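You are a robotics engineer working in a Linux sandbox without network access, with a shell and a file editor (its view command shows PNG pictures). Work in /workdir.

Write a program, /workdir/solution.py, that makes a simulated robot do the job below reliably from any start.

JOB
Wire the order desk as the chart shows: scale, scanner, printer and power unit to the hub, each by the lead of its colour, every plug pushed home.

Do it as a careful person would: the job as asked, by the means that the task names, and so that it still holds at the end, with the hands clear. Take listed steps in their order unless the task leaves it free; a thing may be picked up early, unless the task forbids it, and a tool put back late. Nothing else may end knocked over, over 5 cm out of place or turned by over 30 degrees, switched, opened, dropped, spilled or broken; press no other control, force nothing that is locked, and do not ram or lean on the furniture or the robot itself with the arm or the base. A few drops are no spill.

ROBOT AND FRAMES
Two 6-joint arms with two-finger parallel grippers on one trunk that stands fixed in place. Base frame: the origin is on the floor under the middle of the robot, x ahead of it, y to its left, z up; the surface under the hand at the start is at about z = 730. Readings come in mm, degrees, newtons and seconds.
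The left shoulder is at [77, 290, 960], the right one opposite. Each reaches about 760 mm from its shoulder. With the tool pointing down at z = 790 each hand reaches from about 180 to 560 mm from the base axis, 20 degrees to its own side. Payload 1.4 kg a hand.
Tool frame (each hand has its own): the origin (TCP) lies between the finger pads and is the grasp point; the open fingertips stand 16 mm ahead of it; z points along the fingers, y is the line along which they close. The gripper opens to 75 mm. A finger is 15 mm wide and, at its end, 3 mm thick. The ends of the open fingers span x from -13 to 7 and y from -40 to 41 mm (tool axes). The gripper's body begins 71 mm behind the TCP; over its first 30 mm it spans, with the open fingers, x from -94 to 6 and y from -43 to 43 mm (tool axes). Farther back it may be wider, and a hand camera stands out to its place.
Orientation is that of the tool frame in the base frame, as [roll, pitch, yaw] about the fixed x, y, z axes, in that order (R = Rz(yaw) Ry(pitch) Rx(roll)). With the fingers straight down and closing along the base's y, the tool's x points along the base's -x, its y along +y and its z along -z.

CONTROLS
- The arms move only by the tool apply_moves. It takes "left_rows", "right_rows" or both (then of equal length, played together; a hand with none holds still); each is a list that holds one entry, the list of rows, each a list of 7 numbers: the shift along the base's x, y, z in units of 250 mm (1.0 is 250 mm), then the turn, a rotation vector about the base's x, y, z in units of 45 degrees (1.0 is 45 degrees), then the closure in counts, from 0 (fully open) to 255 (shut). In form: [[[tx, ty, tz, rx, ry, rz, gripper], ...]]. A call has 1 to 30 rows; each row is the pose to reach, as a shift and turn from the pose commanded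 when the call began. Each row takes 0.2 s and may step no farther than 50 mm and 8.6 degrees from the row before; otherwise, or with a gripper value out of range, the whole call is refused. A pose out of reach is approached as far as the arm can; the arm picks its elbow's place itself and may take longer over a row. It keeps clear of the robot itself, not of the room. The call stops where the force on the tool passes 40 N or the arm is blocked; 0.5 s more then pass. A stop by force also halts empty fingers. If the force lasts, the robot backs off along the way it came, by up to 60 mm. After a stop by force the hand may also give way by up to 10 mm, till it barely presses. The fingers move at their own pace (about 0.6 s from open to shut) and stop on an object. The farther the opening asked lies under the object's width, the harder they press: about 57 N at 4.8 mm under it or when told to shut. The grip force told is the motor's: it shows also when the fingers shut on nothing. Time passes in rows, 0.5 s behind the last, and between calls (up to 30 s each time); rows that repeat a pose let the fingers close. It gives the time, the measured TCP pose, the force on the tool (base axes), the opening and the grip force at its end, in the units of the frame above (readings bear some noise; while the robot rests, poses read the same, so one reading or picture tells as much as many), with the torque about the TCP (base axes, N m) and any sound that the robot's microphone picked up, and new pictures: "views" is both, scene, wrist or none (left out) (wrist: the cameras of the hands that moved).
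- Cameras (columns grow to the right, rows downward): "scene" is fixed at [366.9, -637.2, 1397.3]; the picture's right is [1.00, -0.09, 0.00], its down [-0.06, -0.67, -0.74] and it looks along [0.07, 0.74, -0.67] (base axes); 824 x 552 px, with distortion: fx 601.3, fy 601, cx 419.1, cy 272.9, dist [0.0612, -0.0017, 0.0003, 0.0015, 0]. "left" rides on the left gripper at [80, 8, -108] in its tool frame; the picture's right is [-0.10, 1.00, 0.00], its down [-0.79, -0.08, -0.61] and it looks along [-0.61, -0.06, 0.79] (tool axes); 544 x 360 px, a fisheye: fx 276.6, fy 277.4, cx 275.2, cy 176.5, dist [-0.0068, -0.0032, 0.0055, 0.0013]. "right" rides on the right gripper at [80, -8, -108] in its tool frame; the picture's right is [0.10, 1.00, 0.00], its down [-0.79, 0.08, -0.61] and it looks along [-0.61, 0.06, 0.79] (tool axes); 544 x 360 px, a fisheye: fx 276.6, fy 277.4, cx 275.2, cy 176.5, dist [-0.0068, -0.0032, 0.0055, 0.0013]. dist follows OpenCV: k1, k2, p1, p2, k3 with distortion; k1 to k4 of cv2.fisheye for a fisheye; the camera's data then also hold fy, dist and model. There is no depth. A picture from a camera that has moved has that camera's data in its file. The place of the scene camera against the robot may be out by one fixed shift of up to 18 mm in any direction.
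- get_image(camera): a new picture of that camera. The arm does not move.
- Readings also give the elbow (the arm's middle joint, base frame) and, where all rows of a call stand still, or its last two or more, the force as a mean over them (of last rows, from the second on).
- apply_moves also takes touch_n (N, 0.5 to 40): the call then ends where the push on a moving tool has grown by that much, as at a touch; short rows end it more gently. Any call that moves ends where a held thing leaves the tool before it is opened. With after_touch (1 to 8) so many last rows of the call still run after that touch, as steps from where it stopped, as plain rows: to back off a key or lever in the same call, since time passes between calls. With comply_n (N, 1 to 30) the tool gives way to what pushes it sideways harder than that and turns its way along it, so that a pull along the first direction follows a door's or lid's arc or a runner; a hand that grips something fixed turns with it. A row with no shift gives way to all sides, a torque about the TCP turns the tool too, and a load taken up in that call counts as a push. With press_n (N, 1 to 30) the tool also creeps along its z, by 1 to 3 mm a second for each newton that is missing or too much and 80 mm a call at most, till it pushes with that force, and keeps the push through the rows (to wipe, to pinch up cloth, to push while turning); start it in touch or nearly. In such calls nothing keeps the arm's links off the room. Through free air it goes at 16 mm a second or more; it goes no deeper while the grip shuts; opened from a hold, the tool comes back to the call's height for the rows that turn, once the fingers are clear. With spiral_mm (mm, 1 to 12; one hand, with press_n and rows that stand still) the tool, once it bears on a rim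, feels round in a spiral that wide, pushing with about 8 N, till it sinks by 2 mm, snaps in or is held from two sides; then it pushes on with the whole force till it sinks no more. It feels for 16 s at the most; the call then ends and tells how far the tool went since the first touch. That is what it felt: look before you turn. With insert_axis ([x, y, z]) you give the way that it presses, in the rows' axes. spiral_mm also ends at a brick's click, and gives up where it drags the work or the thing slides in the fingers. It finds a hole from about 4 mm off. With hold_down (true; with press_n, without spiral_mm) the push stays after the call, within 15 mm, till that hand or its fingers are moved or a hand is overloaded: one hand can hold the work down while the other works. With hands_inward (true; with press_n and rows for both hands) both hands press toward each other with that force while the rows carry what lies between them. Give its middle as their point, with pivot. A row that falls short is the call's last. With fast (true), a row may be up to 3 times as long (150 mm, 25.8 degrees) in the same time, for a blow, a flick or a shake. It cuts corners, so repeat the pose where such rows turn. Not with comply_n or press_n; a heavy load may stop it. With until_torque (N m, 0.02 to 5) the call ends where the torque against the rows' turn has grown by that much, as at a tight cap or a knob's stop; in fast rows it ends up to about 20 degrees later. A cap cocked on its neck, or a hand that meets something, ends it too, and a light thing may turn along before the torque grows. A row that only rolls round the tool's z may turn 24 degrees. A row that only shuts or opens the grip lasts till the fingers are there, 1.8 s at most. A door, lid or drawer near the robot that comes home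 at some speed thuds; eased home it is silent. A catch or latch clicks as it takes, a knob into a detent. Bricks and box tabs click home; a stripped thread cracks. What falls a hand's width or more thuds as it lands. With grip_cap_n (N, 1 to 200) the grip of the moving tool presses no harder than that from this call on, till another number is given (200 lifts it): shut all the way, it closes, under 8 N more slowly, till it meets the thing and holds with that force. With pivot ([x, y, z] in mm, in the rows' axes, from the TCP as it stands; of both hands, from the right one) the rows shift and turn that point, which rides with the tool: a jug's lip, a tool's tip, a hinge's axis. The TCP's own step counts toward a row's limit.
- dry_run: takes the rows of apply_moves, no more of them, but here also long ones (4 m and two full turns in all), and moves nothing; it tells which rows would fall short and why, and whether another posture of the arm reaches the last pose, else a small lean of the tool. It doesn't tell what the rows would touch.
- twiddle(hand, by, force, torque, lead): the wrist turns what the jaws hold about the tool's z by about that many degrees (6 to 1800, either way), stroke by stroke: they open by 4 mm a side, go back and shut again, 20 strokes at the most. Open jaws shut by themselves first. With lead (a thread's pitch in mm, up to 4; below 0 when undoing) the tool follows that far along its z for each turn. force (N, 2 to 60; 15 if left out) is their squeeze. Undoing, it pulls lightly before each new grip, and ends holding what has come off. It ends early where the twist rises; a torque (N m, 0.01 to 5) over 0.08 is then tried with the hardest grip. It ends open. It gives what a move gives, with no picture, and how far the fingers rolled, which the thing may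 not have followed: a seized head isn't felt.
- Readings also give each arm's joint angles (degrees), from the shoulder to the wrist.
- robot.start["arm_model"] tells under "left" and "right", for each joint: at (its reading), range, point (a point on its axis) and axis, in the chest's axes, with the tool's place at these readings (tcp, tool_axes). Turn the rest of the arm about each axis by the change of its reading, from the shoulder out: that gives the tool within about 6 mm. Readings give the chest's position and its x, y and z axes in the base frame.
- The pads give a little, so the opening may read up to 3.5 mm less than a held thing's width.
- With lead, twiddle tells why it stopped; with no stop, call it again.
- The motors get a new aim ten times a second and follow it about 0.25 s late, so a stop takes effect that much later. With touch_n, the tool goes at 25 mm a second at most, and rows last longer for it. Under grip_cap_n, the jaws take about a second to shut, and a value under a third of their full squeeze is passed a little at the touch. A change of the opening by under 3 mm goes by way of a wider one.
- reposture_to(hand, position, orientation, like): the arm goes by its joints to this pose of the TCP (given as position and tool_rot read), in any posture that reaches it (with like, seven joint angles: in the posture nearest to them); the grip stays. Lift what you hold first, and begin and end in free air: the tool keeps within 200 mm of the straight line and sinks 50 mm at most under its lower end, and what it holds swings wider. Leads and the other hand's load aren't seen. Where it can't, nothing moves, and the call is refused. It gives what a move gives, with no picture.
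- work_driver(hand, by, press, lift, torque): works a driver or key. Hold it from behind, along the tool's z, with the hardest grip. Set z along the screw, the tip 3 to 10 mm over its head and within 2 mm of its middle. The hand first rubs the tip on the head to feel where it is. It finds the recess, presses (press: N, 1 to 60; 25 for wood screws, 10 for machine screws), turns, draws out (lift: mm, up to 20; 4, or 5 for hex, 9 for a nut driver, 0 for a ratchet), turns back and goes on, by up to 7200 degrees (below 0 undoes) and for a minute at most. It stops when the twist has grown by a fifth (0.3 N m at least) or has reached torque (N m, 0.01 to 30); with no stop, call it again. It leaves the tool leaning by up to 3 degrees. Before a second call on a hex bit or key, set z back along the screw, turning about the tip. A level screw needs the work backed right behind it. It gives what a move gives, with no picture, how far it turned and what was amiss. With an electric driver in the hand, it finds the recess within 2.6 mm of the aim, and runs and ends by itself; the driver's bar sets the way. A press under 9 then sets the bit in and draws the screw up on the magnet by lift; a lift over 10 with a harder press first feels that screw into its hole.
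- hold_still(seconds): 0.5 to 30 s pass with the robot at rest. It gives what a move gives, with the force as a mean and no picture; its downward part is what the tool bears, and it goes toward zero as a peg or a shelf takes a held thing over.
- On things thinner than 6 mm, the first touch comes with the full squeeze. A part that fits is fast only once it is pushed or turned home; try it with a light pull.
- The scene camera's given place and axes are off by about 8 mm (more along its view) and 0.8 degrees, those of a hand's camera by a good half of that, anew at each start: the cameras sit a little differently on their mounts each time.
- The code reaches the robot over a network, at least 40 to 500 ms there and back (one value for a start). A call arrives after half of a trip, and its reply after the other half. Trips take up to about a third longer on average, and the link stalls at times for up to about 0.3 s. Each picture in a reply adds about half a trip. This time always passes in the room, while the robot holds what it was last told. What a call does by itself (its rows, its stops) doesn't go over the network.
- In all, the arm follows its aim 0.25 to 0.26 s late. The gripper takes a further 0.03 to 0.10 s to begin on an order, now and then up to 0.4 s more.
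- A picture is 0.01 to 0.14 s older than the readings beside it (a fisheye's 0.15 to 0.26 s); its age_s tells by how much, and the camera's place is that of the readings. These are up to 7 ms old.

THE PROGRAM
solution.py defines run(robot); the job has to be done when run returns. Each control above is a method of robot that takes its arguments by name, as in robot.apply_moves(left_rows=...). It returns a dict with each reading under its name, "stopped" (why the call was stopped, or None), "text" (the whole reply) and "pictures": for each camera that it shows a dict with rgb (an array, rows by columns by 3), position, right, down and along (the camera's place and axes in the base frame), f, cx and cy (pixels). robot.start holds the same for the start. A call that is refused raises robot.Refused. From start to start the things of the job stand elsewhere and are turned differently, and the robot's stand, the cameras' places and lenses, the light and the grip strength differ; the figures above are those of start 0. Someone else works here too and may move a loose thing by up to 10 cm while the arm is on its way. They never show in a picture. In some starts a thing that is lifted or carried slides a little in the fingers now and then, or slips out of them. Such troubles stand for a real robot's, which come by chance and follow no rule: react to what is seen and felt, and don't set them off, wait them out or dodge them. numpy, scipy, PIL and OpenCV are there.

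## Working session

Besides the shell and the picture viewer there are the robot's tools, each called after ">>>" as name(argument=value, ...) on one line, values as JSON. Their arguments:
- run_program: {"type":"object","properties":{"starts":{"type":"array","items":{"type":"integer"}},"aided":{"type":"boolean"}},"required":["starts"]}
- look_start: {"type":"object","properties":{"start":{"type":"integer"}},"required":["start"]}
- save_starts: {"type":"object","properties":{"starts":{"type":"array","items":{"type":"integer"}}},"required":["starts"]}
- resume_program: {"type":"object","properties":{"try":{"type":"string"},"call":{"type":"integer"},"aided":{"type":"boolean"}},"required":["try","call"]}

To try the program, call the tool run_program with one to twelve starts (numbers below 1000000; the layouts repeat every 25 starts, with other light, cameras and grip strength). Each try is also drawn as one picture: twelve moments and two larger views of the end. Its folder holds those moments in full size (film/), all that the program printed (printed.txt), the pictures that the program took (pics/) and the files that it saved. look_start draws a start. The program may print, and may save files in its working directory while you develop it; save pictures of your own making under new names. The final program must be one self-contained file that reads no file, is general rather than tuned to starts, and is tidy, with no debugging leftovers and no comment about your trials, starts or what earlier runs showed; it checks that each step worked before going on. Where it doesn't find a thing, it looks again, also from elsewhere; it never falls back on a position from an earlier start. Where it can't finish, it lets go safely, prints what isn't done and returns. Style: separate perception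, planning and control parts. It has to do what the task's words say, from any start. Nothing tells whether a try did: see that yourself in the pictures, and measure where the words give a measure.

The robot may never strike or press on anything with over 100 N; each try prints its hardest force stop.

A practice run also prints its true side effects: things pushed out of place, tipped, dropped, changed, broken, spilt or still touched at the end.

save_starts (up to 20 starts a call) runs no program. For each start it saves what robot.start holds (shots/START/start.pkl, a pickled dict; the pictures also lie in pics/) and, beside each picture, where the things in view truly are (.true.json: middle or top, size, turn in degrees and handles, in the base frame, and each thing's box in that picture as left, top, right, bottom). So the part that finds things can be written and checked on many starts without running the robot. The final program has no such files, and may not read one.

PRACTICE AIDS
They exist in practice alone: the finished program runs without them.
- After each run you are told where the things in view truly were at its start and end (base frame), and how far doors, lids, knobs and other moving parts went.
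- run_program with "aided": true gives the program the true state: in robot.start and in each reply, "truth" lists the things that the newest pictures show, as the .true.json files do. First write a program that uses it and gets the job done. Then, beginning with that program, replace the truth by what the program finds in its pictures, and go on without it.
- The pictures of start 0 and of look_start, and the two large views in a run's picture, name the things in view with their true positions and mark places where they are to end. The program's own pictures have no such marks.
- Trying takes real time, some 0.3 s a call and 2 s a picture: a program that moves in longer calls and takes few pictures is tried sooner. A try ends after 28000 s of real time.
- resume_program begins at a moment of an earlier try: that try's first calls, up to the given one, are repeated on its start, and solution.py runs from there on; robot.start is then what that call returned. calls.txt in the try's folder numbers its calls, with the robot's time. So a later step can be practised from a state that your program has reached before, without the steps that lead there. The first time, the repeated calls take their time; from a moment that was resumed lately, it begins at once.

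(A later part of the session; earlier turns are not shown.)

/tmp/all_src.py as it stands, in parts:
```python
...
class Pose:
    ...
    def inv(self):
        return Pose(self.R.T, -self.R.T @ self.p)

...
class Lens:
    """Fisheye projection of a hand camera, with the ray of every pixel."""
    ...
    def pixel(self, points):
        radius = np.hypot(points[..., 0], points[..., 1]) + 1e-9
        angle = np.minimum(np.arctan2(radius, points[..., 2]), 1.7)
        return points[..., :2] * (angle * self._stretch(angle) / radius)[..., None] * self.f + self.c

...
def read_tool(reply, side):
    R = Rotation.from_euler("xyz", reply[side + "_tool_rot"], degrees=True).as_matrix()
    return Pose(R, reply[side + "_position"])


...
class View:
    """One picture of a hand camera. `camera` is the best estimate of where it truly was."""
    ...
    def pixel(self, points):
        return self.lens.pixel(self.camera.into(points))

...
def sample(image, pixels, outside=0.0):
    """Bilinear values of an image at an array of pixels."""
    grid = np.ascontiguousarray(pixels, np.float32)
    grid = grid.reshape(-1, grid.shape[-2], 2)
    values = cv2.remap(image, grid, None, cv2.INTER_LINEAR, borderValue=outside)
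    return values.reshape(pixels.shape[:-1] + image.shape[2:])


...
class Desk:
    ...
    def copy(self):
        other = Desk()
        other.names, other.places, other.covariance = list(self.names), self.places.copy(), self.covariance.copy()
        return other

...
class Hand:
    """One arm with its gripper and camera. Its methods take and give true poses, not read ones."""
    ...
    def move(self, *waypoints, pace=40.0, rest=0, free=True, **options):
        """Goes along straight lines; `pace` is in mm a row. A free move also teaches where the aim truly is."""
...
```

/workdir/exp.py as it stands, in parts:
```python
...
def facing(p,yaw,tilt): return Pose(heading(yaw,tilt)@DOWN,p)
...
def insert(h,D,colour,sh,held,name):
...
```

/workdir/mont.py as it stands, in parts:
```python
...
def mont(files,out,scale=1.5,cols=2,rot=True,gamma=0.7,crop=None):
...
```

```bash
cd /workdir; cat exp.py lib.py banks.py; cat solution.py; head -c 1500 src/b_print.py
```

```text
from lib import *
F=open('log.txt','w')
def log(*a): print(*a,file=F,flush=True)
DOWN=np.diag([-1.,1,-1])
def facing(p,yaw,tilt): return Pose(heading(yaw,tilt)@DOWN,p)
def hold_of(tilt,back=21.,shape=None):
    t=np.radians(tilt)
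    return Pose(heading(0,tilt)@DOWN,[-back,0,6*np.sin(t)+16*np.cos(t)-(shape.height+0.8)/2])
class Spy:
    def __init__(s,r): s.r=r;s.start=r.start;s.n=0;s.all=[r.start];s.truth={};s.note(r.start)
    def note(s,o):
        if 'truth' in o: s.truth=o['truth']
    def save(s):
        pickle.dump(s.all,open('all.pkl','wb'))
    def __getattr__(s,k):
        def f(**kw):
            o=getattr(s.r,k)(**kw);s.n+=1;s.note(o);s.all.append(o)
            if k=='apply_moves':
                h='left' if 'left_rows' in kw else 'right'
                ex=[l for l in o['text'].split('\n') if not l.startswith(('left','right','chest','time'))]
                log('  #%d t=%.0f'%(s.n,o['time_s']),h[0],len(kw[h+'_rows'][0]),{a:b for a,b in kw.items() if 'rows' not in a},o[h+'_position'],'F',o[h+'_contact_force'],'gap',o[h+'_finger_gap'],ex)
            else: log('  #%d'%s.n,k)
            return o
        return f
def ang(P):
    x=P.R[:,0];return 'yaw %.1f pitch %.1f roll %.1f'%(yaw_of(x),np.degrees(np.arcsin(x[2])),np.degrees(np.arcsin(P.R[2,1])))
TOT={47:USB_A,44:USB_C,52:JACK,48:BARREL,51:NETWORK}
def true_plugs(truth,colour):
    R=[]
    for t in truth:
        if t['name']==colour+' plug':
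            sh=TOT[int(t['size'][2])];H=heading(t['yaw']+90)
            c=np.array(t['centre'])+H[:,0]*(t['size'][2]/2-sh.tip);c[2]=DESK_Z+sh.height/2+.7
            R.append((sh,Pose(H,c)))
    return sorted(R,key=lambda r:-r[1].p[1])
def survey(robot):
    L,R=Hand(robot,'left'),Hand(robot,'right');D=Desk()
    for h in(L,R):
        h.picture()
        h.move(facing([290,h.sign*150,880],0,0),rest=1);v=h.look(D);log(h.side,v.located and v.good,h.error)
        h.move(facing([340,h.sign*280,880],0,28),rest=1);v=h.look(D);log(h.side,v.located and v.good,h.error,len(h.mount_steps))
    log(D.names,D.places)
    return L,R,D
def pick(h,D,colour,sh,P,tilt):
    G=hold_of(tilt,21,sh)
    h.counts=counts_for(sh.width+18)
    T=P@G
    h.move(T.shifted([-30,0,110]),T.shifted([-5,0,35]),rest=1)
    v=h.look(D);log(v.located and v.good,h.error)
    P,share=fit_plug([v],colour,sh,P,[.2,.2,4,5,5,.3],reaches=(12,6,3,2));log('plug',P.p,ang(P),share)
    T=P@G
    h.move(T.shifted([0,0,7]),pace=15);h.move(T.shifted([0,0,.5]),pace=2,free=False);log('down',h.tool.p-T.p)
    h.grip(0)
    v=h.look(D)
    guess=Pose(P.R,P.p);P2,share=fit_plug([v],colour,sh,guess,[.3,.5,3,3,3,1],held=True,reaches=(8,4,2));log('in grip',P2.p,ang(P2),share,'gap',h.gap)
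    held=h.tool.inv@P2;log('held',held.p,G.inv.p,turn_vector(G.R@held.R))
    return held
def check(h,D,colour,sh,held,S=None):
    v=h.look(D)
    P2,share=fit_plug([v],colour,sh,h.tool@held,[1,2,1,1,.5,1],held=True,reaches=(4,2));new=h.tool.inv@P2
    log('   check',v.located and v.good,'err',h.error,'slip',(held.inv@new).p,turn_vector((held.inv@new).R),'share %.2f'%share)
    if S is not None: Q=D.socket(*S).inv@P2;log('   TIP',Q.out([sh.tip,0,0]),'shoulder',Q.p,ang(Q))
    return new
def present(h,D,colour,sh,held,name,stand=6):
    def at(d): return D.socket(name,colour)@Pose(None,[-sh.tip-d,0,0])@held.inv
    T=at(45)
    h.move(h.tool.shifted([0,0,25]),pace=15)
    h.move(Pose(h.tool.R,[min(h.tool.p[0],T.p[0]),h.tool.p[1],T.p[2]]),T,pace=25,rest=1)
    held=check(h,D,colour,sh,held,(name,colour))
    h.move(at(stand),pace=8,rest=1)
    held=check(h,D,colour,sh,held,(name,colour))
    return held
def insert(h,D,colour,sh,held,name):
    S=D.socket(name,colour);e=S.R[:,0];point=held.out([sh.tip,0,0])
    def tip(): return (S.inv@h.tool@held).out([sh.tip,0,0])
    def at(t): return S@Pose(None,np.asarray(t,float)-[sh.tip,0,0])@held.inv
    off=np.zeros(3)
    for k in range(10):
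        h.move(at([-2,0,0]+off),at([3.5,0,0]+off),pace=1.5,free=False);t=tip();log('peck',t,h.force)
        if t[0]>2: break
        off[1:]-=0.4*t[1:]
        h.move(at([-4,0,0]+off),pace=3,free=False);log('   back',tip())
    check(h,D,colour,sh,held,(name,colour));S=D.socket(name,colour)
    f0=0
    for f in(1,2,3,4,5,6,7,8,10,12,14,16):
        t=tip();p=at([t[0]+1,0,0])
        h.follow([p]*3,[e*(f0+(f-f0)*(i+1)/3) for i in range(3)],point);f0=f;log('push',f,tip(),ang(S.inv@h.tool@held),h.force)
        if 'click' in h.reply['text']: break
    check(h,D,colour,sh,held,(name,colour))
    p=h.tool;h.follow([p]*4,[e*f0*a for a in(.7,.4,.2,0)],point);log('relaxed',tip(),h.force)
    check(h,D,colour,sh,held,(name,colour))
import glob
_src=''.join(open(f).read() for f in sorted(glob.glob('/workdir/src/*.py')))
open('/tmp/all_src.py','w').write(_src)
exec(compile(_src,'/tmp/all_src.py','exec'))
import pickle
np.set_printoptions(precision=2,suppress=True,linewidth=200)
_L={}
def views_of(path,key=None):
    out=pickle.load(open(path,'rb'));V=[]
    for i,o in enumerate(out):
        for c,p in o['pictures'].items():
            if c=='scene': continue
            k=(p['f'],p['cx'],p['cy'],tuple(p['dist']))
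            if k not in _L:_L[k]=Lens(p)
            v=View(_L[k],p,read_tool(o,c),o[c+'_finger_gap']);v.side=c;v.i=i;v.o=o;V.append(v)
    return V
import json,os
def load_view(f,gap=15):
    p=json.load(open(f[:-4]+'.json'));p=p.get('camera',p);p['rgb']=cv2.imread(f)[:,:,::-1].copy()
    k=(p['f'],p['cx'],p['cy'],tuple(p['dist']))
    if k not in _L:_L[k]=Lens(p)
    cam=read_camera(p);side='left' if 'left' in f else 'right'
    v=View(_L[k],p,cam,gap);v.side=side;return v
def zoom(v,centre,half=(40,34),k=6,img=None):
    c=np.round(centre).astype(int);a=c-half;im=(v.rgb if img is None else img)
    M=np.array([[k,0,-a[0]*k],[0,k,-a[1]*k]],float)
    im=cv2.warpAffine(np.clip(im,0,255).astype(np.uint8),M,(2*half[0]*k,2*half[1]*k),flags=cv2.INTER_CUBIC)
    if im.ndim==2: im=np.dstack([im]*3)
    return im[:,:,::-1].copy(),(lambda px:tuple(np.round((np.asarray(px)-a)*k).astype(int)))
from lib import *
import glob
def start_views(s):
    st=pickle.load(open(f'shots/{s}/start.pkl','rb'));V=[]
    for side in('left','right'):
        p=st['pictures'][side];lens=Lens(p);t=read_tool(st,side);v=View(lens,p,t,75.);nom=t.inv@v.read
        m=fit_mount([v],nom);m=nom if m is None else m
        v.camera=t@m;v.hidden=hidden_by_hand(lens,m,75.);v.side=side;V.append(v)
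    return V
def things(s):
    T={}
    for f in glob.glob(f'shots/{s}/pics/*.true.json'):
        for t in json.load(open(f))['things']: T[(t['name'],tuple(t['centre']))]=t
    return list(T.values())
if __name__=='__main__':
  for s in range(25):
    D=Desk()
    for v in start_views(s)*2: D.locate(v,(2.5,3.));D.discover(v,(2.5,3.))
    line=f'{s} {D.names} '
    if 'bank' in D.names:
        B=D.pose('bank');line+=str(D.places[D.names.index('bank')].round(0))
        for t in things(s):
            if t['name']=='postal scale':
                S=Pose(heading(t['yaw']+90),t['centre']);line+=' scale socket %s yaw %d'%(B.into(S.out([-95,-62,0]))[:2].round(0),t['yaw']+90)
            if t['name']=='slip printer':
                S=Pose(heading(t['yaw']+90),t['centre']);line+=' printer socket %s yaw %d'%(B.into(S.out([-75,67,0]))[:2].round(0),t['yaw']+90)
    print(line)
import sys;sys.path.insert(0,'/workdir')
from exp import *
def run(robot):
    robot=Spy(robot)
    L,R=Hand(robot,'left'),Hand(robot,'right');D=Desk()
    for h in(L,R):
        h.move(facing([290,h.sign*150,880],0,0),rest=1);h.picture()
        for y in(110,310):
            h.move(facing([300,h.sign*y,870],0,22),rest=1);v=h.look(D);log(h.side,v.located and v.good,h.error,len(h.mount_steps))
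    log(D.names,D.places)
    if D.names and D.places[0][0]>520 and D.places[0][1]>30 and D.places[0][1]<70:
        L.counts=counts_for(13)
        R.move(facing([330,-130,860],80,52),rest=1)
        for P in(facing([330,90,800],0,0),facing([330,90,800],-80,0),facing([330,40,850],-80,52),facing([330,90,800],80,0)):
            L.move(P,rest=1);R.picture()
    for P in (facing([283,189,746],13,42),facing([283,0,746],0,42),facing([250,100,746],0,46),facing([330,0,746],60,46)):
        st=L.aim.step_to(P);o=robot.dry_run(left_rows=[[[*map(float,st[3:]/250),*map(float,st[:3]/45),0]]]);log(o)
    robot.save()


# ======================================================================================
# The print on each front (words, socket mouths, colour strips): a picture with four levels
# of ink, PRINT_GRAIN mm to the pixel, four pixels to the byte, compressed.
# ======================================================================================

PRINT = {
    "hub": """
eNrtmjFv20YUx9+xEQmIQJ0hMWoL1S0ZkiHWVzh5iIcsLmAZSAzUGdxBNiAuHZSisi7fgC0qFWgWD3bRyEC9aJCCWPRHuCyZOUgB6i4ZGEBUIbLv
jrSiNrFhAlFSNPwDguTH44/v3r33aFEHkOqTFlk7+5RZI6sXjcwc9QG2nzCAMsACQDy4hIbr7N+D9dYTRpxwHweWgdiF4Gh4ETsXBkwPQxtIwKDO
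oR1Bwr56wSKTFyQt6QEAPT2yjTAcwxI4jPStMPSl+XoJB+7jhyvoa2kNSvHMrIbDTX/HAy1EtiCeshbwfBrKqwnk4LEwYjfWPcMvOQzZnHgZy1fT
dEIXZ8NuQwVu4VlEuirVg3lGbTJENznU3djv3WIF6l9ZHJyI7WdUfCgjHcMFypEt3TDVFcE59HTfEnIyNdpa00YbkYfH0ncGW6AfCqh7MfsYp9eF
LCc9V7HdaJKUQdcQkJNsF9lGZO+Sril0jyK7ikHUXNKJ/EaHduUHc12ANYzZNYyxvDYZ7Cu2mLAfxuynnTfsDtQohogyh327oEZXlb3+kyLhecU9
KB/H7PoqaJKt2VXF7k/YZzHp1mRMJmycesdkh7y9OMWmga3iAnnElr9mEZv6TLF1HrGDhlo0ynXPeE0quJbtpWn2cQXge/NRk+/RxprWJ2fZ5mNk
UbeQ/TDHJzmovcJ3g5fjPFEUOthxjfDQR1s7V5ywe+tDHFQzmo0f9mjoa8Ev8foshlz5XSkOoWo8j9gwHyi/Tbui2KNS5DemJea3J9lmY8LGHJRs
rfnoV5sebKEnPK4eS9SiRBpDVRu0z6zLkk1HAZuO96AEhr+h2NrpG78baiW0P9lTO495MrDOKtp0ZZ5g8gdQJSMvttKip2ooZNM5iP4YfV2xSThh
d+URMsTqc3herqUR+b2KiSTzm4zWe6wKTsTeQrbMb+vgiC+x6fzG4Zi9yJZDJ2sJptA8ErI6l36LOGeP0Yx12cVpU1aT1RNlvcV2Vy1ew6MFXHkf
2Bs21rJk1ydsbFgYKZcE2JBoo6SddQ6nYdnmYGOIp5iIKkSNrX4aQAFj3QHdLYSBFjclyUaehXHyoDDtN4aU4zXrjIbhsoCoLrGXyT4osNxM8
```

```bash
cd /workdir; ls runs/011_start0 runs/011_start0/pics; cat mont.py; cat runs/011_start0/log.txt | cut -c1-220; cat lay.py; python lay.py
```

```text
runs/011_start0:
all.pkl
calls.txt
film
film.png
log.txt
pics
printed.txt
solution.py

runs/011_start0/pics:
000_left.json
000_left.png
000_right.json
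000_right.png
000_scene.json
000_scene.png
002_left.json
002_left.png
004_left.json
004_left.png
007_left.json
007_left.png
009_right.json
009_right.png
012_right.json
012_right.png
014_right.json
014_right.png
018_right.json
018_right.png
021_right.json
021_right.png
023_right.json
023_right.png
026_right.json
026_right.png
import sys,cv2,numpy as np
def mont(files,out,scale=1.5,cols=2,rot=True,gamma=0.7,crop=None):
    ims=[]
    for f in files:
        im=cv2.imread(f) if isinstance(f,str) else f
        if rot: im=im[::-1,::-1]
        if crop: im=im[crop[1]:crop[3],crop[0]:crop[2]]
        im=(255*(im/255.)**gamma).astype(np.uint8)
        im=cv2.resize(im,None,fx=scale,fy=scale,interpolation=cv2.INTER_CUBIC)
        if isinstance(f,str): cv2.putText(im,f.split('/')[-1],(5,18),0,0.6,(0,255,255),1)
        ims.append(im)
    while len(ims)%cols: ims.append(np.zeros_like(ims[0]))
    cv2.imwrite(out,np.vstack([np.hstack(ims[i:i+cols]) for i in range(0,len(ims),cols)]))
  #1 t=2 l 4 {} [288.8, 149.1, 880.1] F [1.0, -0.2, 0.8] gap 75.1 []
  #2 get_image
  #3 t=4 l 5 {} [301.2, 111.6, 872.3] F [1.3, -0.2, 1.3] gap 75.1 []
  #4 get_image
left {'hub': 29, 'scanner': 6} [ 0.18  0.88  0.03  0.03 -0.01 -1.79] 2
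  #5 t=8 l 7 {} [300.9, 312.4, 872.0] F [-0.5, -0.1, 1.5] gap 75.1 []
  #6 get_image
left {'hub': 21, 'scanner': 5, 'scale': 31} [-0.82  0.01 -1.87 -1.71 -2.86  3.66] 3
  #7 t=10 r 4 {} [290.1, -144.8, 880.5] F [1.2, 0.4, -0.6] gap 75.1 []
  #8 get_image
  #9 t=13 r 5 {} [299.2, -112.3, 869.1] F [-0.2, -2.1, 0.1] gap 75.1 []
  #10 get_image
right {'hub': 7, 'scanner': 11, 'power': 9} [-1.97  1.24  1.03  2.68 -4.32 -1.26] 2
  #11 t=16 r 6 {} [296.8, -310.9, 870.6] F [-0.5, 0.5, -0.9] gap 75.1 []
  #12 get_image
right {'hub': 11, 'power': 4} [-0.36  1.74  1.51  3.35  0.45  0.01] 2
['bank', 'scale'] [[536.19  49.93   0.06]
 [588.22 260.69  13.46]]
  #13 t=20 r 13 {} [325.0, -132.7, 859.1] F [-0.3, 0.7, 0.5] gap 75.1 []
  #14 t=22 l 7 {} [331.0, 94.3, 794.7] F [-3.4, 2.3, 0.4] gap 12.6 []
  #15 get_image
  #16 t=26 l 13 {} [332.2, 92.5, 794.9] F [1.9, -0.7, 0.3] gap 12.6 []
  #17 get_image
  #18 t=29 l 9 {} [333.9, 43.0, 848.3] F [-0.7, 0.5, 1.2] gap 12.6 []
  #19 get_image
  #20 t=35 l 25 {} [332.0, 93.2, 793.8] F [-1.7, 1.7, 0.3] gap 12.6 []
  #21 get_image
  #22 dry_run
{'stopped': None, 'text': "left hand would fall short: row 1 (row 1: the arm would meet the robot's body; short by 39.0 mm and 26.0 degrees; no clear posture reaches the last pose from here; it does with the tool turned 
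  #23 dry_run
{'stopped': None, 'text': "left hand would fall short: row 1 (row 1: the arm would meet the robot's body; short by 44.0 mm and 35.0 degrees; no clear posture reaches the last pose from here; it does with the tool turned 
  #24 dry_run
{'stopped': None, 'text': "left hand would fall short: row 1 (row 1: the arm would meet the robot's body; short by 47.0 mm and 45.0 degrees; no clear posture reaches the last pose from here)", 'left hand would fall short
  #25 dry_run
{'stopped': None, 'text': 'left hand would fall short: row 1 (row 1: joint 6 at its end (1 is at the shoulder); short by 67.0 mm and 31.0 degrees; no clear posture reaches the last pose from here; it does with the tool t
import json,glob,numpy as np
for s in range(25):
    T={}
    for f in glob.glob(f'shots/{s}/pics/*.true.json'):
        for t in json.load(open(f))['things']:
            T[(t['name'],tuple(t['centre']))]=t
    line=f'{s:2d} '
    for c in('yellow','red','white','blue'):
        ps=sorted([t for t in T.values() if t['name']==c+' plug'],key=lambda t:-t['centre'][1])
        line+=c[0].upper()+':'+' '.join('(%d,%d,%d|%d|%d)'%(*t['centre'][:2],t['centre'][2]-730,(t['yaw']+90+180)%360-180,t['size'][2]) for t in ps)+' '
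    for n in('postal scale','slip printer'):
        for t in T.values():
            if t['name']==n: line+=' %s(%d,%d|%d)'%(n[:2],*t['centre'][:2],t['yaw']+90)
    print(line)
 0 Y:(500,415,4|-5|44) (486,239,5|-5|47) R:(445,164,6|-14|52) (426,95,5|-13|47) W:(489,56,6|-10|48) (477,-14,6|-9|48) B:(462,-109,6|-9|51) (433,-283,6|-9|51)  sl(635,-228|-7)
 1 Y:(342,317,4|-1|44) (341,141,5|-1|47) R:(405,-50,6|-19|52) (374,-120,5|-17|47) W:(384,-12,6|7|48) (407,-84,6|3|48) B:(352,-207,6|8|51) (378,-381,6|8|51)  po(576,231|-1) sl(563,-307|6)
 2 Y:(396,254,4|-19|44) (338,87,5|-19|47) R:(404,-24,6|-35|52) (361,-82,5|-35|47) W:(363,-146,6|12|48) (377,-216,6|12|48) B:(341,-259,6|7|51) (363,-434,6|7|51)  po(591,190|1) sl(545,-360|-1)
 3 Y:(457,470,4|25|44) (534,312,5|26|47) R:(461,312,6|36|52) (501,244,5|31|47) W:(480,9,6|-5|48) (473,-63,6|-5|48) B:(439,-96,6|3|51) (450,-272,6|3|51)  po(675,377|3)
 4 Y:(442,455,4|3|44) (452,279,5|3|47) R:(432,208,6|-18|52) (408,140,5|-18|47) W:(482,41,6|8|48) (492,-30,6|8|48) B:(358,36,6|3|51) (366,-140,6|3|51)  po(622,407|29) sl(657,-185|-16)
 5 Y:(394,438,4|17|44) (447,271,5|17|47) R:(412,224,6|8|52) (420,152,5|8|47) W:(494,22,6|-10|48) (481,-49,6|-12|48) B:(384,-59,6|17|51) (448,-218,6|22|51)  po(671,379|3) sl(631,-186|-17)
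 6 Y:(383,223,4|13|44) (425,52,5|14|47) R:(381,-14,6|10|52) (391,-85,5|10|47) W:(357,-130,6|0|48) (357,-202,6|0|48) B:(388,-249,6|-18|51) (333,-416,6|-18|51)  po(558,176|0) sl(567,-372|-8)
 7 Y:(288,189,4|13|44) (330,18,5|13|47) R:(406,119,6|9|52) (416,48,5|9|47) W:(422,-18,6|-6|48) (414,-89,6|-6|48) B:(380,-263,6|15|51) (424,-433,6|15|51)  po(563,253|12) sl(568,-311|-2)
 8 Y:(402,384,4|5|44) (419,209,5|5|47) R:(355,141,6|29|52) (388,77,5|30|47) W:(414,-16,6|10|48) (426,-87,6|10|48) B:(321,-129,6|29|51) (407,-283,6|29|51)  po(566,339|2) sl(587,-212|2)
 9 Y:(353,197,4|9|44) (384,23,6|9|47) R:(452,63,6|12|52) (464,-7,5|12|47) W:(453,-61,6|2|48) (455,-133,6|2|48) B:(410,-259,6|31|51) (502,-409,6|31|51)  po(595,224|0) sl(658,-308|6)
10 Y:(414,261,4|27|44) (494,104,5|27|47) R:(459,2,6|16|52) (475,-68,5|16|47) W:(445,-90,7|1|48) (445,-178,6|-15|48) B:(492,-250,6|-5|51) (476,-426,6|-5|51)  po(638,196|9) sl(613,-369|-2)
11 Y:(418,395,4|4|44) (432,219,5|4|47) R:(375,78,6|-6|52) (366,6,5|-6|47) W:(409,-67,6|23|48) (437,-133,6|23|48) B:(333,-131,6|6|51) (352,-307,6|6|51)  po(592,306|16) sl(554,-268|-11)
12 Y:(449,374,4|-6|44) (433,199,5|-6|47) R:(483,121,6|-27|52) (447,58,5|-27|47) W:(503,-80,6|-9|48) (492,-151,6|-9|48) B:(475,-26,6|-2|51) (470,-202,6|-2|51)  po(637,340|6)
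13 Y:(343,259,4|-10|44) (314,85,5|-10|47) R:(430,66,6|12|52) (443,-5,5|12|47) W:(429,-78,6|24|48) (458,-144,6|24|48) B:(417,-248,6|1|51) (419,-424,6|1|51)  po(567,246|20) sl(591,-318|-4)
14 Y:(369,312,4|7|44) (390,137,5|7|47) R:(392,80,6|-4|52) (385,8,5|-4|47) W:(390,-46,6|20|48) (415,-113,6|20|48) B:(428,-200,6|-18|51) (374,-368,6|-18|51)  po(557,223|-1) sl(554,-330|-9)
15 Y:(423,313,4|-17|44) (372,145,5|-17|47) R:(470,94,6|-30|52) (432,33,5|-30|47) W:(464,-38,6|-21|48) (438,-105,6|-21|48) B:(465,-155,6|-22|51) (399,-319,6|-22|51)  po(607,272|0) sl(618,-260|-3)
16 Y:(395,323,4|2|44) (402,147,5|2|47) R:(350,89,6|9|52) (359,17,5|9|47) W:(442,-23,6|-5|48) (436,-95,6|-5|48) B:(335,-159,6|7|51) (357,-334,6|7|51)  po(549,296|6) sl(547,-264|-5)
17 Y:(424,293,4|-3|44) (415,117,5|-3|47) R:(437,152,6|5|52) (441,80,5|5|47) W:(434,44,6|4|48) (439,-28,6|4|48) B:(333,-7,6|-5|51) (318,-182,6|-5|51)  po(615,333|1) sl(558,-205|-3)
18 Y:(464,290,4|-24|44) (393,129,5|-24|47) R:(462,76,6|24|52) (489,9,5|24|47) W:(470,-74,6|-5|48) (463,-145,6|-5|48) B:(364,-114,6|10|51) (393,-289,6|10|51)  po(623,238|4) sl(607,-342|-18)
19 Y:(383,314,4|7|44) (406,140,5|7|47) R:(362,76,6|12|52) (374,6,5|12|47) W:(451,-77,6|-3|48) (448,-148,6|-3|48) B:(417,-207,6|5|51) (432,-382,6|5|51)  po(557,242|3) sl(573,-330|-7)
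20 Y:(460,256,4|2|44) (468,80,5|2|47) R:(440,11,6|-28|52) (405,-51,5|-27|47) W:(400,-128,6|29|48) (433,-192,7|27|48) B:(460,-248,6|-24|51) (389,-409,6|-24|51)  po(623,192|9)
21 Y:(433,362,4|11|44) (468,190,5|11|47) R:(402,131,6|11|52) (413,60,5|11|47) W:(470,23,6|-3|48) (467,-48,6|-3|48) B:(371,-98,6|26|51) (447,-256,6|26|51)  po(646,332|5) sl(626,-204|4)
22 Y:(339,295,4|7|44) (363,120,5|7|47) R:(428,46,6|-29|52) (391,-15,5|-29|47) W:(373,-81,6|-18|48) (351,-149,6|-18|48) B:(357,-207,6|23|51) (427,-369,6|23|51)  po(579,231|-4) sl(573,-329|-7)
23 Y:(414,393,4|2|44) (421,217,5|2|47) R:(339,142,6|48|52) (411,76,5|35|47) W:(409,15,7|-28|48) (365,-42,6|-29|48) B:(408,-100,6|-6|51) (390,-275,6|-6|51)  po(563,340|5) sl(574,-227|-19)
24 Y:(474,432,4|-22|44) (409,269,5|-22|47) R:(418,213,6|-3|52) (412,142,5|-3|47) W:(498,105,6|-26|48) (466,41,6|-26|48) B:(448,-74,6|-13|51) (410,-246,6|-13|51)  po(653,367|-12) sl(620,-153|1)
```

View /workdir/start0/pics/000_scene.png

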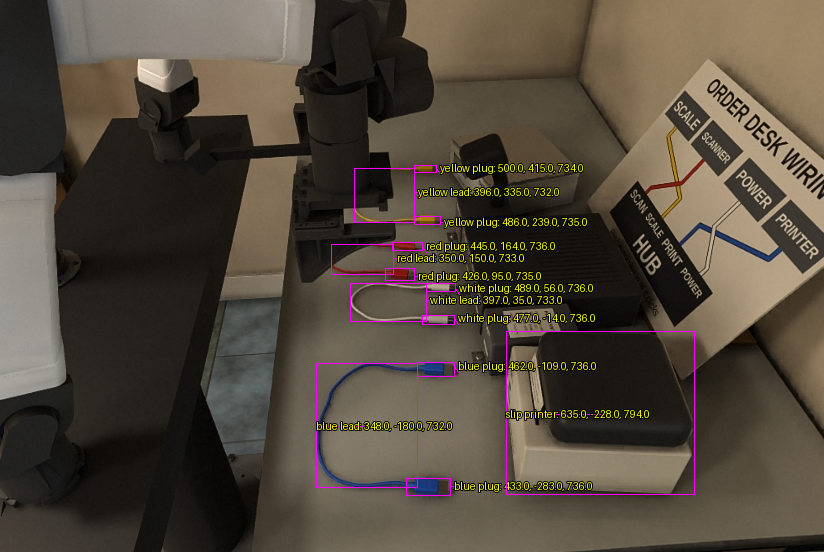

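```bash
cd /workdir; python -c "
from mont import *
d='runs/011_start0/pics/'
mont([d+f for f in ('018_right.png','021_right.png','023_right.png','026_right.png')],'v/a.png',1.5,2)
mont([d+f for f in ('002_left.png','009_right.png','004_left.png','012_right.png','007_left.png','014_right.png')],'v/b.png',1.5,2)
"
```

```text
(no output)
```

View /workdir/v/a.png

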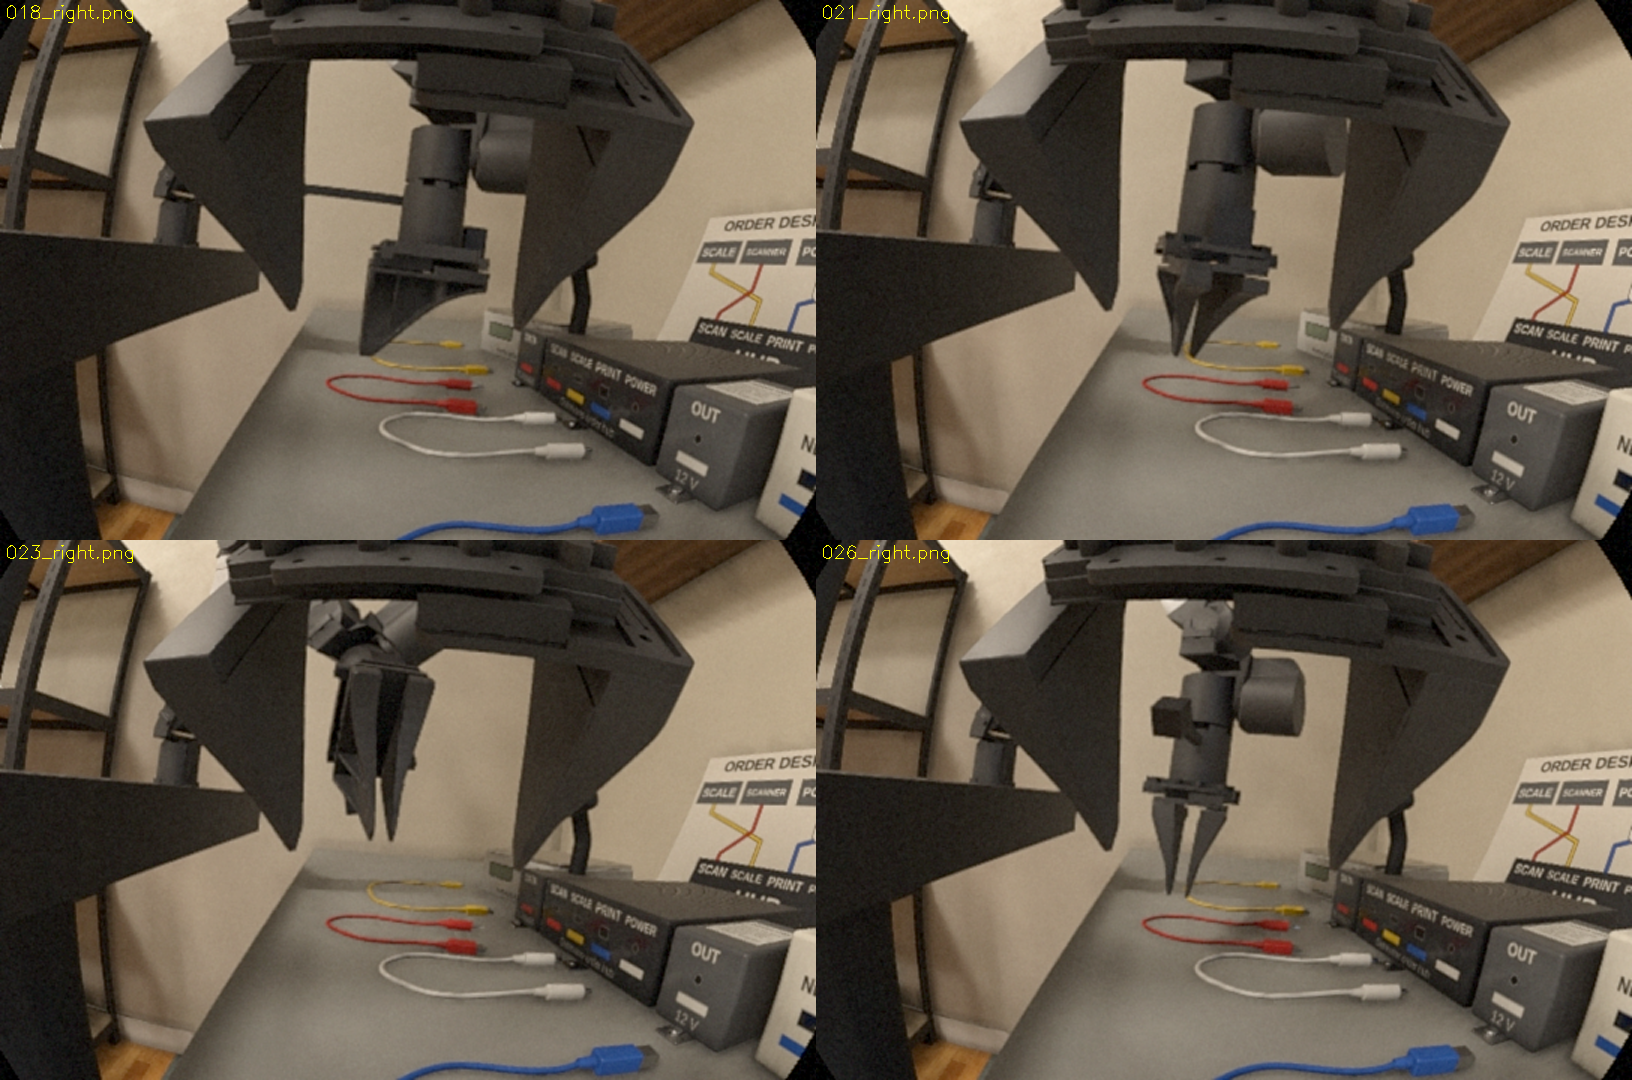

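View /workdir/v/b.png

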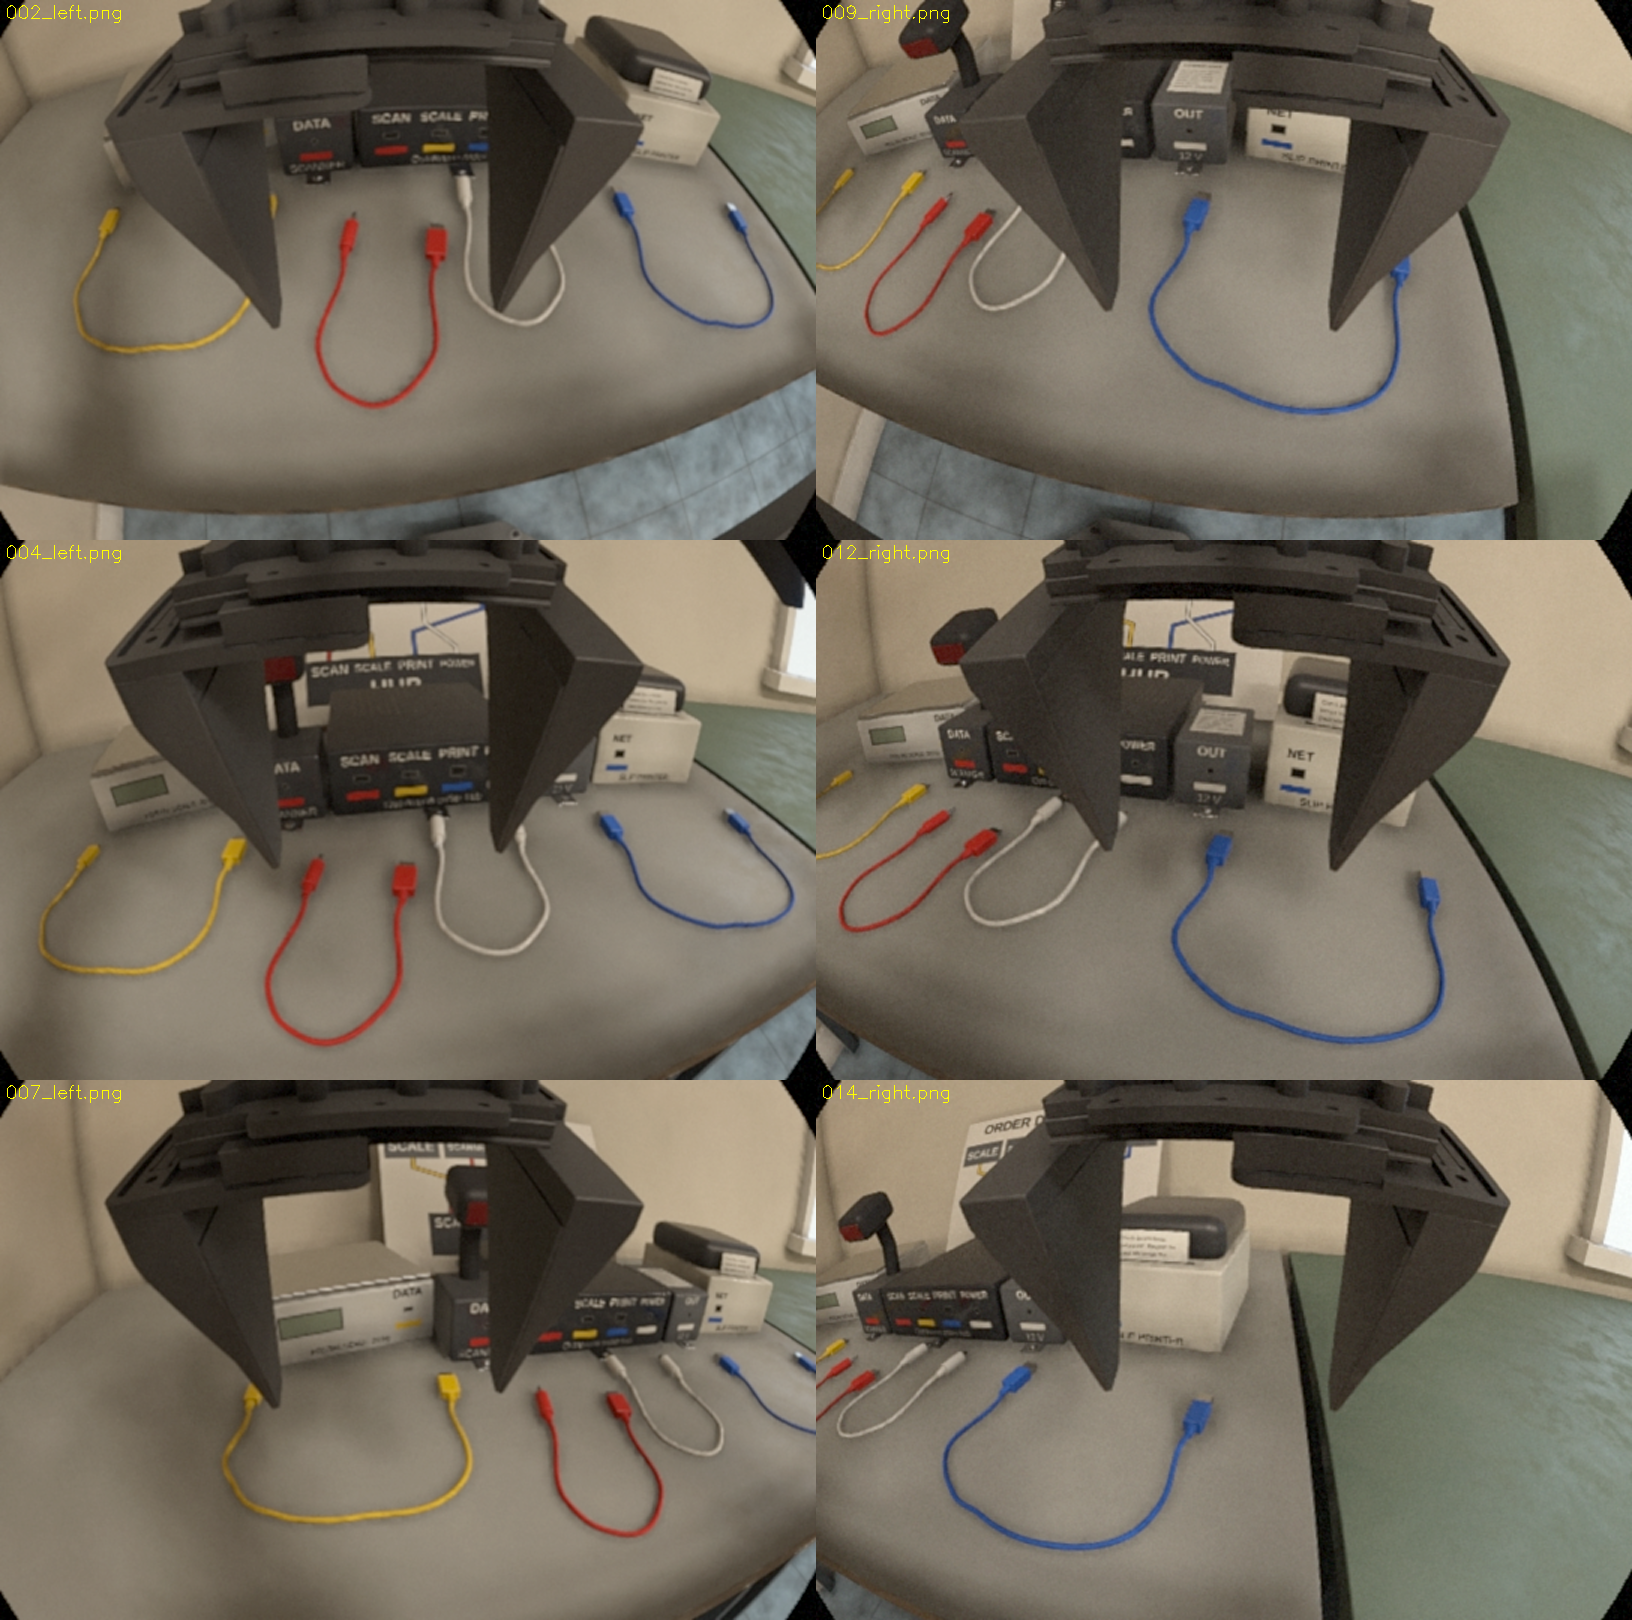

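```bash
cd /workdir; cat > grip.py <<'E'
from lib import *
out=pickle.load(open('runs/011_start0/all.pkl','rb'))
last=None;ims=[]
for i,o in enumerate(out):
    if 'left_position' in o: last=o
    if i>13 and 'pictures' in o and 'right' in o['pictures']:
        p=o['pictures']['right'];lens=Lens(p);v=View(lens,p,read_tool(last,'right'),75)
        T=read_tool(last,'left');print(i,T.p,T.inv.out(v.camera.p))
        eye=T.inv.out(v.camera.p)
        if len(ims)==0:
            xs=np.arange(120,-130,-1/3);zs=np.arange(-260,40,1/3)
            X,Z=np.meshgrid(xs,zs);P=np.stack([X,np.full_like(X,np.sign(eye[1])*20),Z],-1)
            ax=(xs,zs)
        else:
            xs=np.arange(120,-130,-1/3);zs=np.arange(-260,40,1/3)
            X,Z=np.meshgrid(xs,zs);P=np.stack([np.full_like(X,6 if eye[0]>0 else -80),X,Z],-1)
        im=sample(v.rgb,v.pixel(T.out(P)));im=(255*(np.clip(im,0,255)/255)**0.55).astype(np.uint8)[:,:,::-1].copy()
        for x in range(-120,121,20):
            c=int((120-x)*3);cv2.line(im,(c,0),(c,899),(0,255,255) if x==0 else (0,120,0),1);cv2.putText(im,str(x),(c+2,12),0,.4,(0,0,255),1)
        for z in range(-240,41,20):
            r=int((z+260)*3);cv2.line(im,(0,r),(749,r),(0,255,255) if z==0 else (0,120,0),1);cv2.putText(im,str(z),(2,r-2),0,.4,(0,0,255),1)
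        ims.append(im)
cv2.imwrite('v/a.png',np.hstack([ims[0],ims[3]]))
cv2.imwrite('v/b.png',np.hstack([ims[1],ims[2]]))
E
python grip.py
```

```text
15 [331.   94.3 794.7] [  38.44 -357.68  -73.51]
17 [332.2  92.5 794.9] [-343.9  -101.76  -69.68]
19 [333.9  43.  848.3] [-196.3   -93.84  221.29]
21 [332.   93.2 793.8] [357.96 -23.52 -72.3 ]
```

View /workdir/v/a.png

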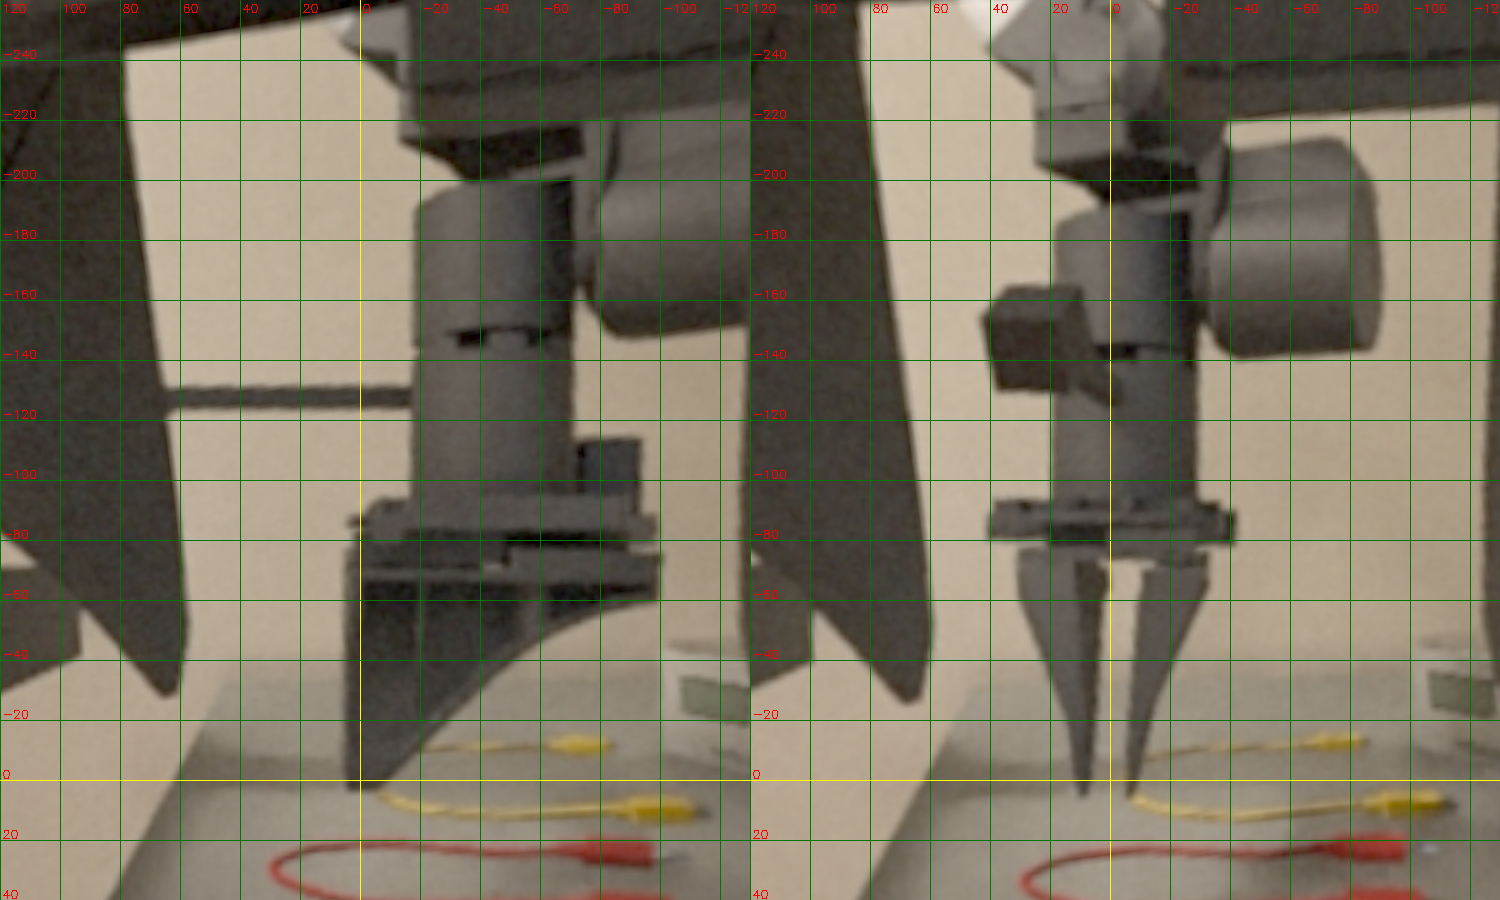

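```bash
cd /workdir; cat > solution.py <<'E'
import sys;sys.path.insert(0,'/workdir')
from exp import *
import os
def run(robot):
    k=int(os.getcwd().split('start')[-1])
    side=('left','right')[k%2];tilt=(20,34,42,50)[k//2]
    h=Hand(robot,side);o=Hand(robot,('left','right')[1-k%2])
    o.move(facing([330,o.sign*420,950],0,0))
    h.move(facing([380,h.sign*150,950],0,20))
    R={}
    for y in range(-150,500,80):
        for yaw in range(-80,81,20):
            P=[facing([430,h.sign*y,900],h.sign*yaw,tilt)]+[facing([x,h.sign*y,746],h.sign*yaw,tilt) for x in range(520,239,-20)]
            rows=[[*map(float,st[3:]/250),*map(float,st[:3]/45),0] for st in map(h.aim.step_to,P)]
            try: R[y,yaw]=robot.dry_run(**{side+'_rows':[rows]})['text']
            except robot.Refused as e: R[y,yaw]='REFUSED '+str(e)
    pickle.dump(R,open('R.pkl','wb'))
    pickle.dump(robot.start,open('start.pkl','wb'))
E
```

```text
(no output)
```

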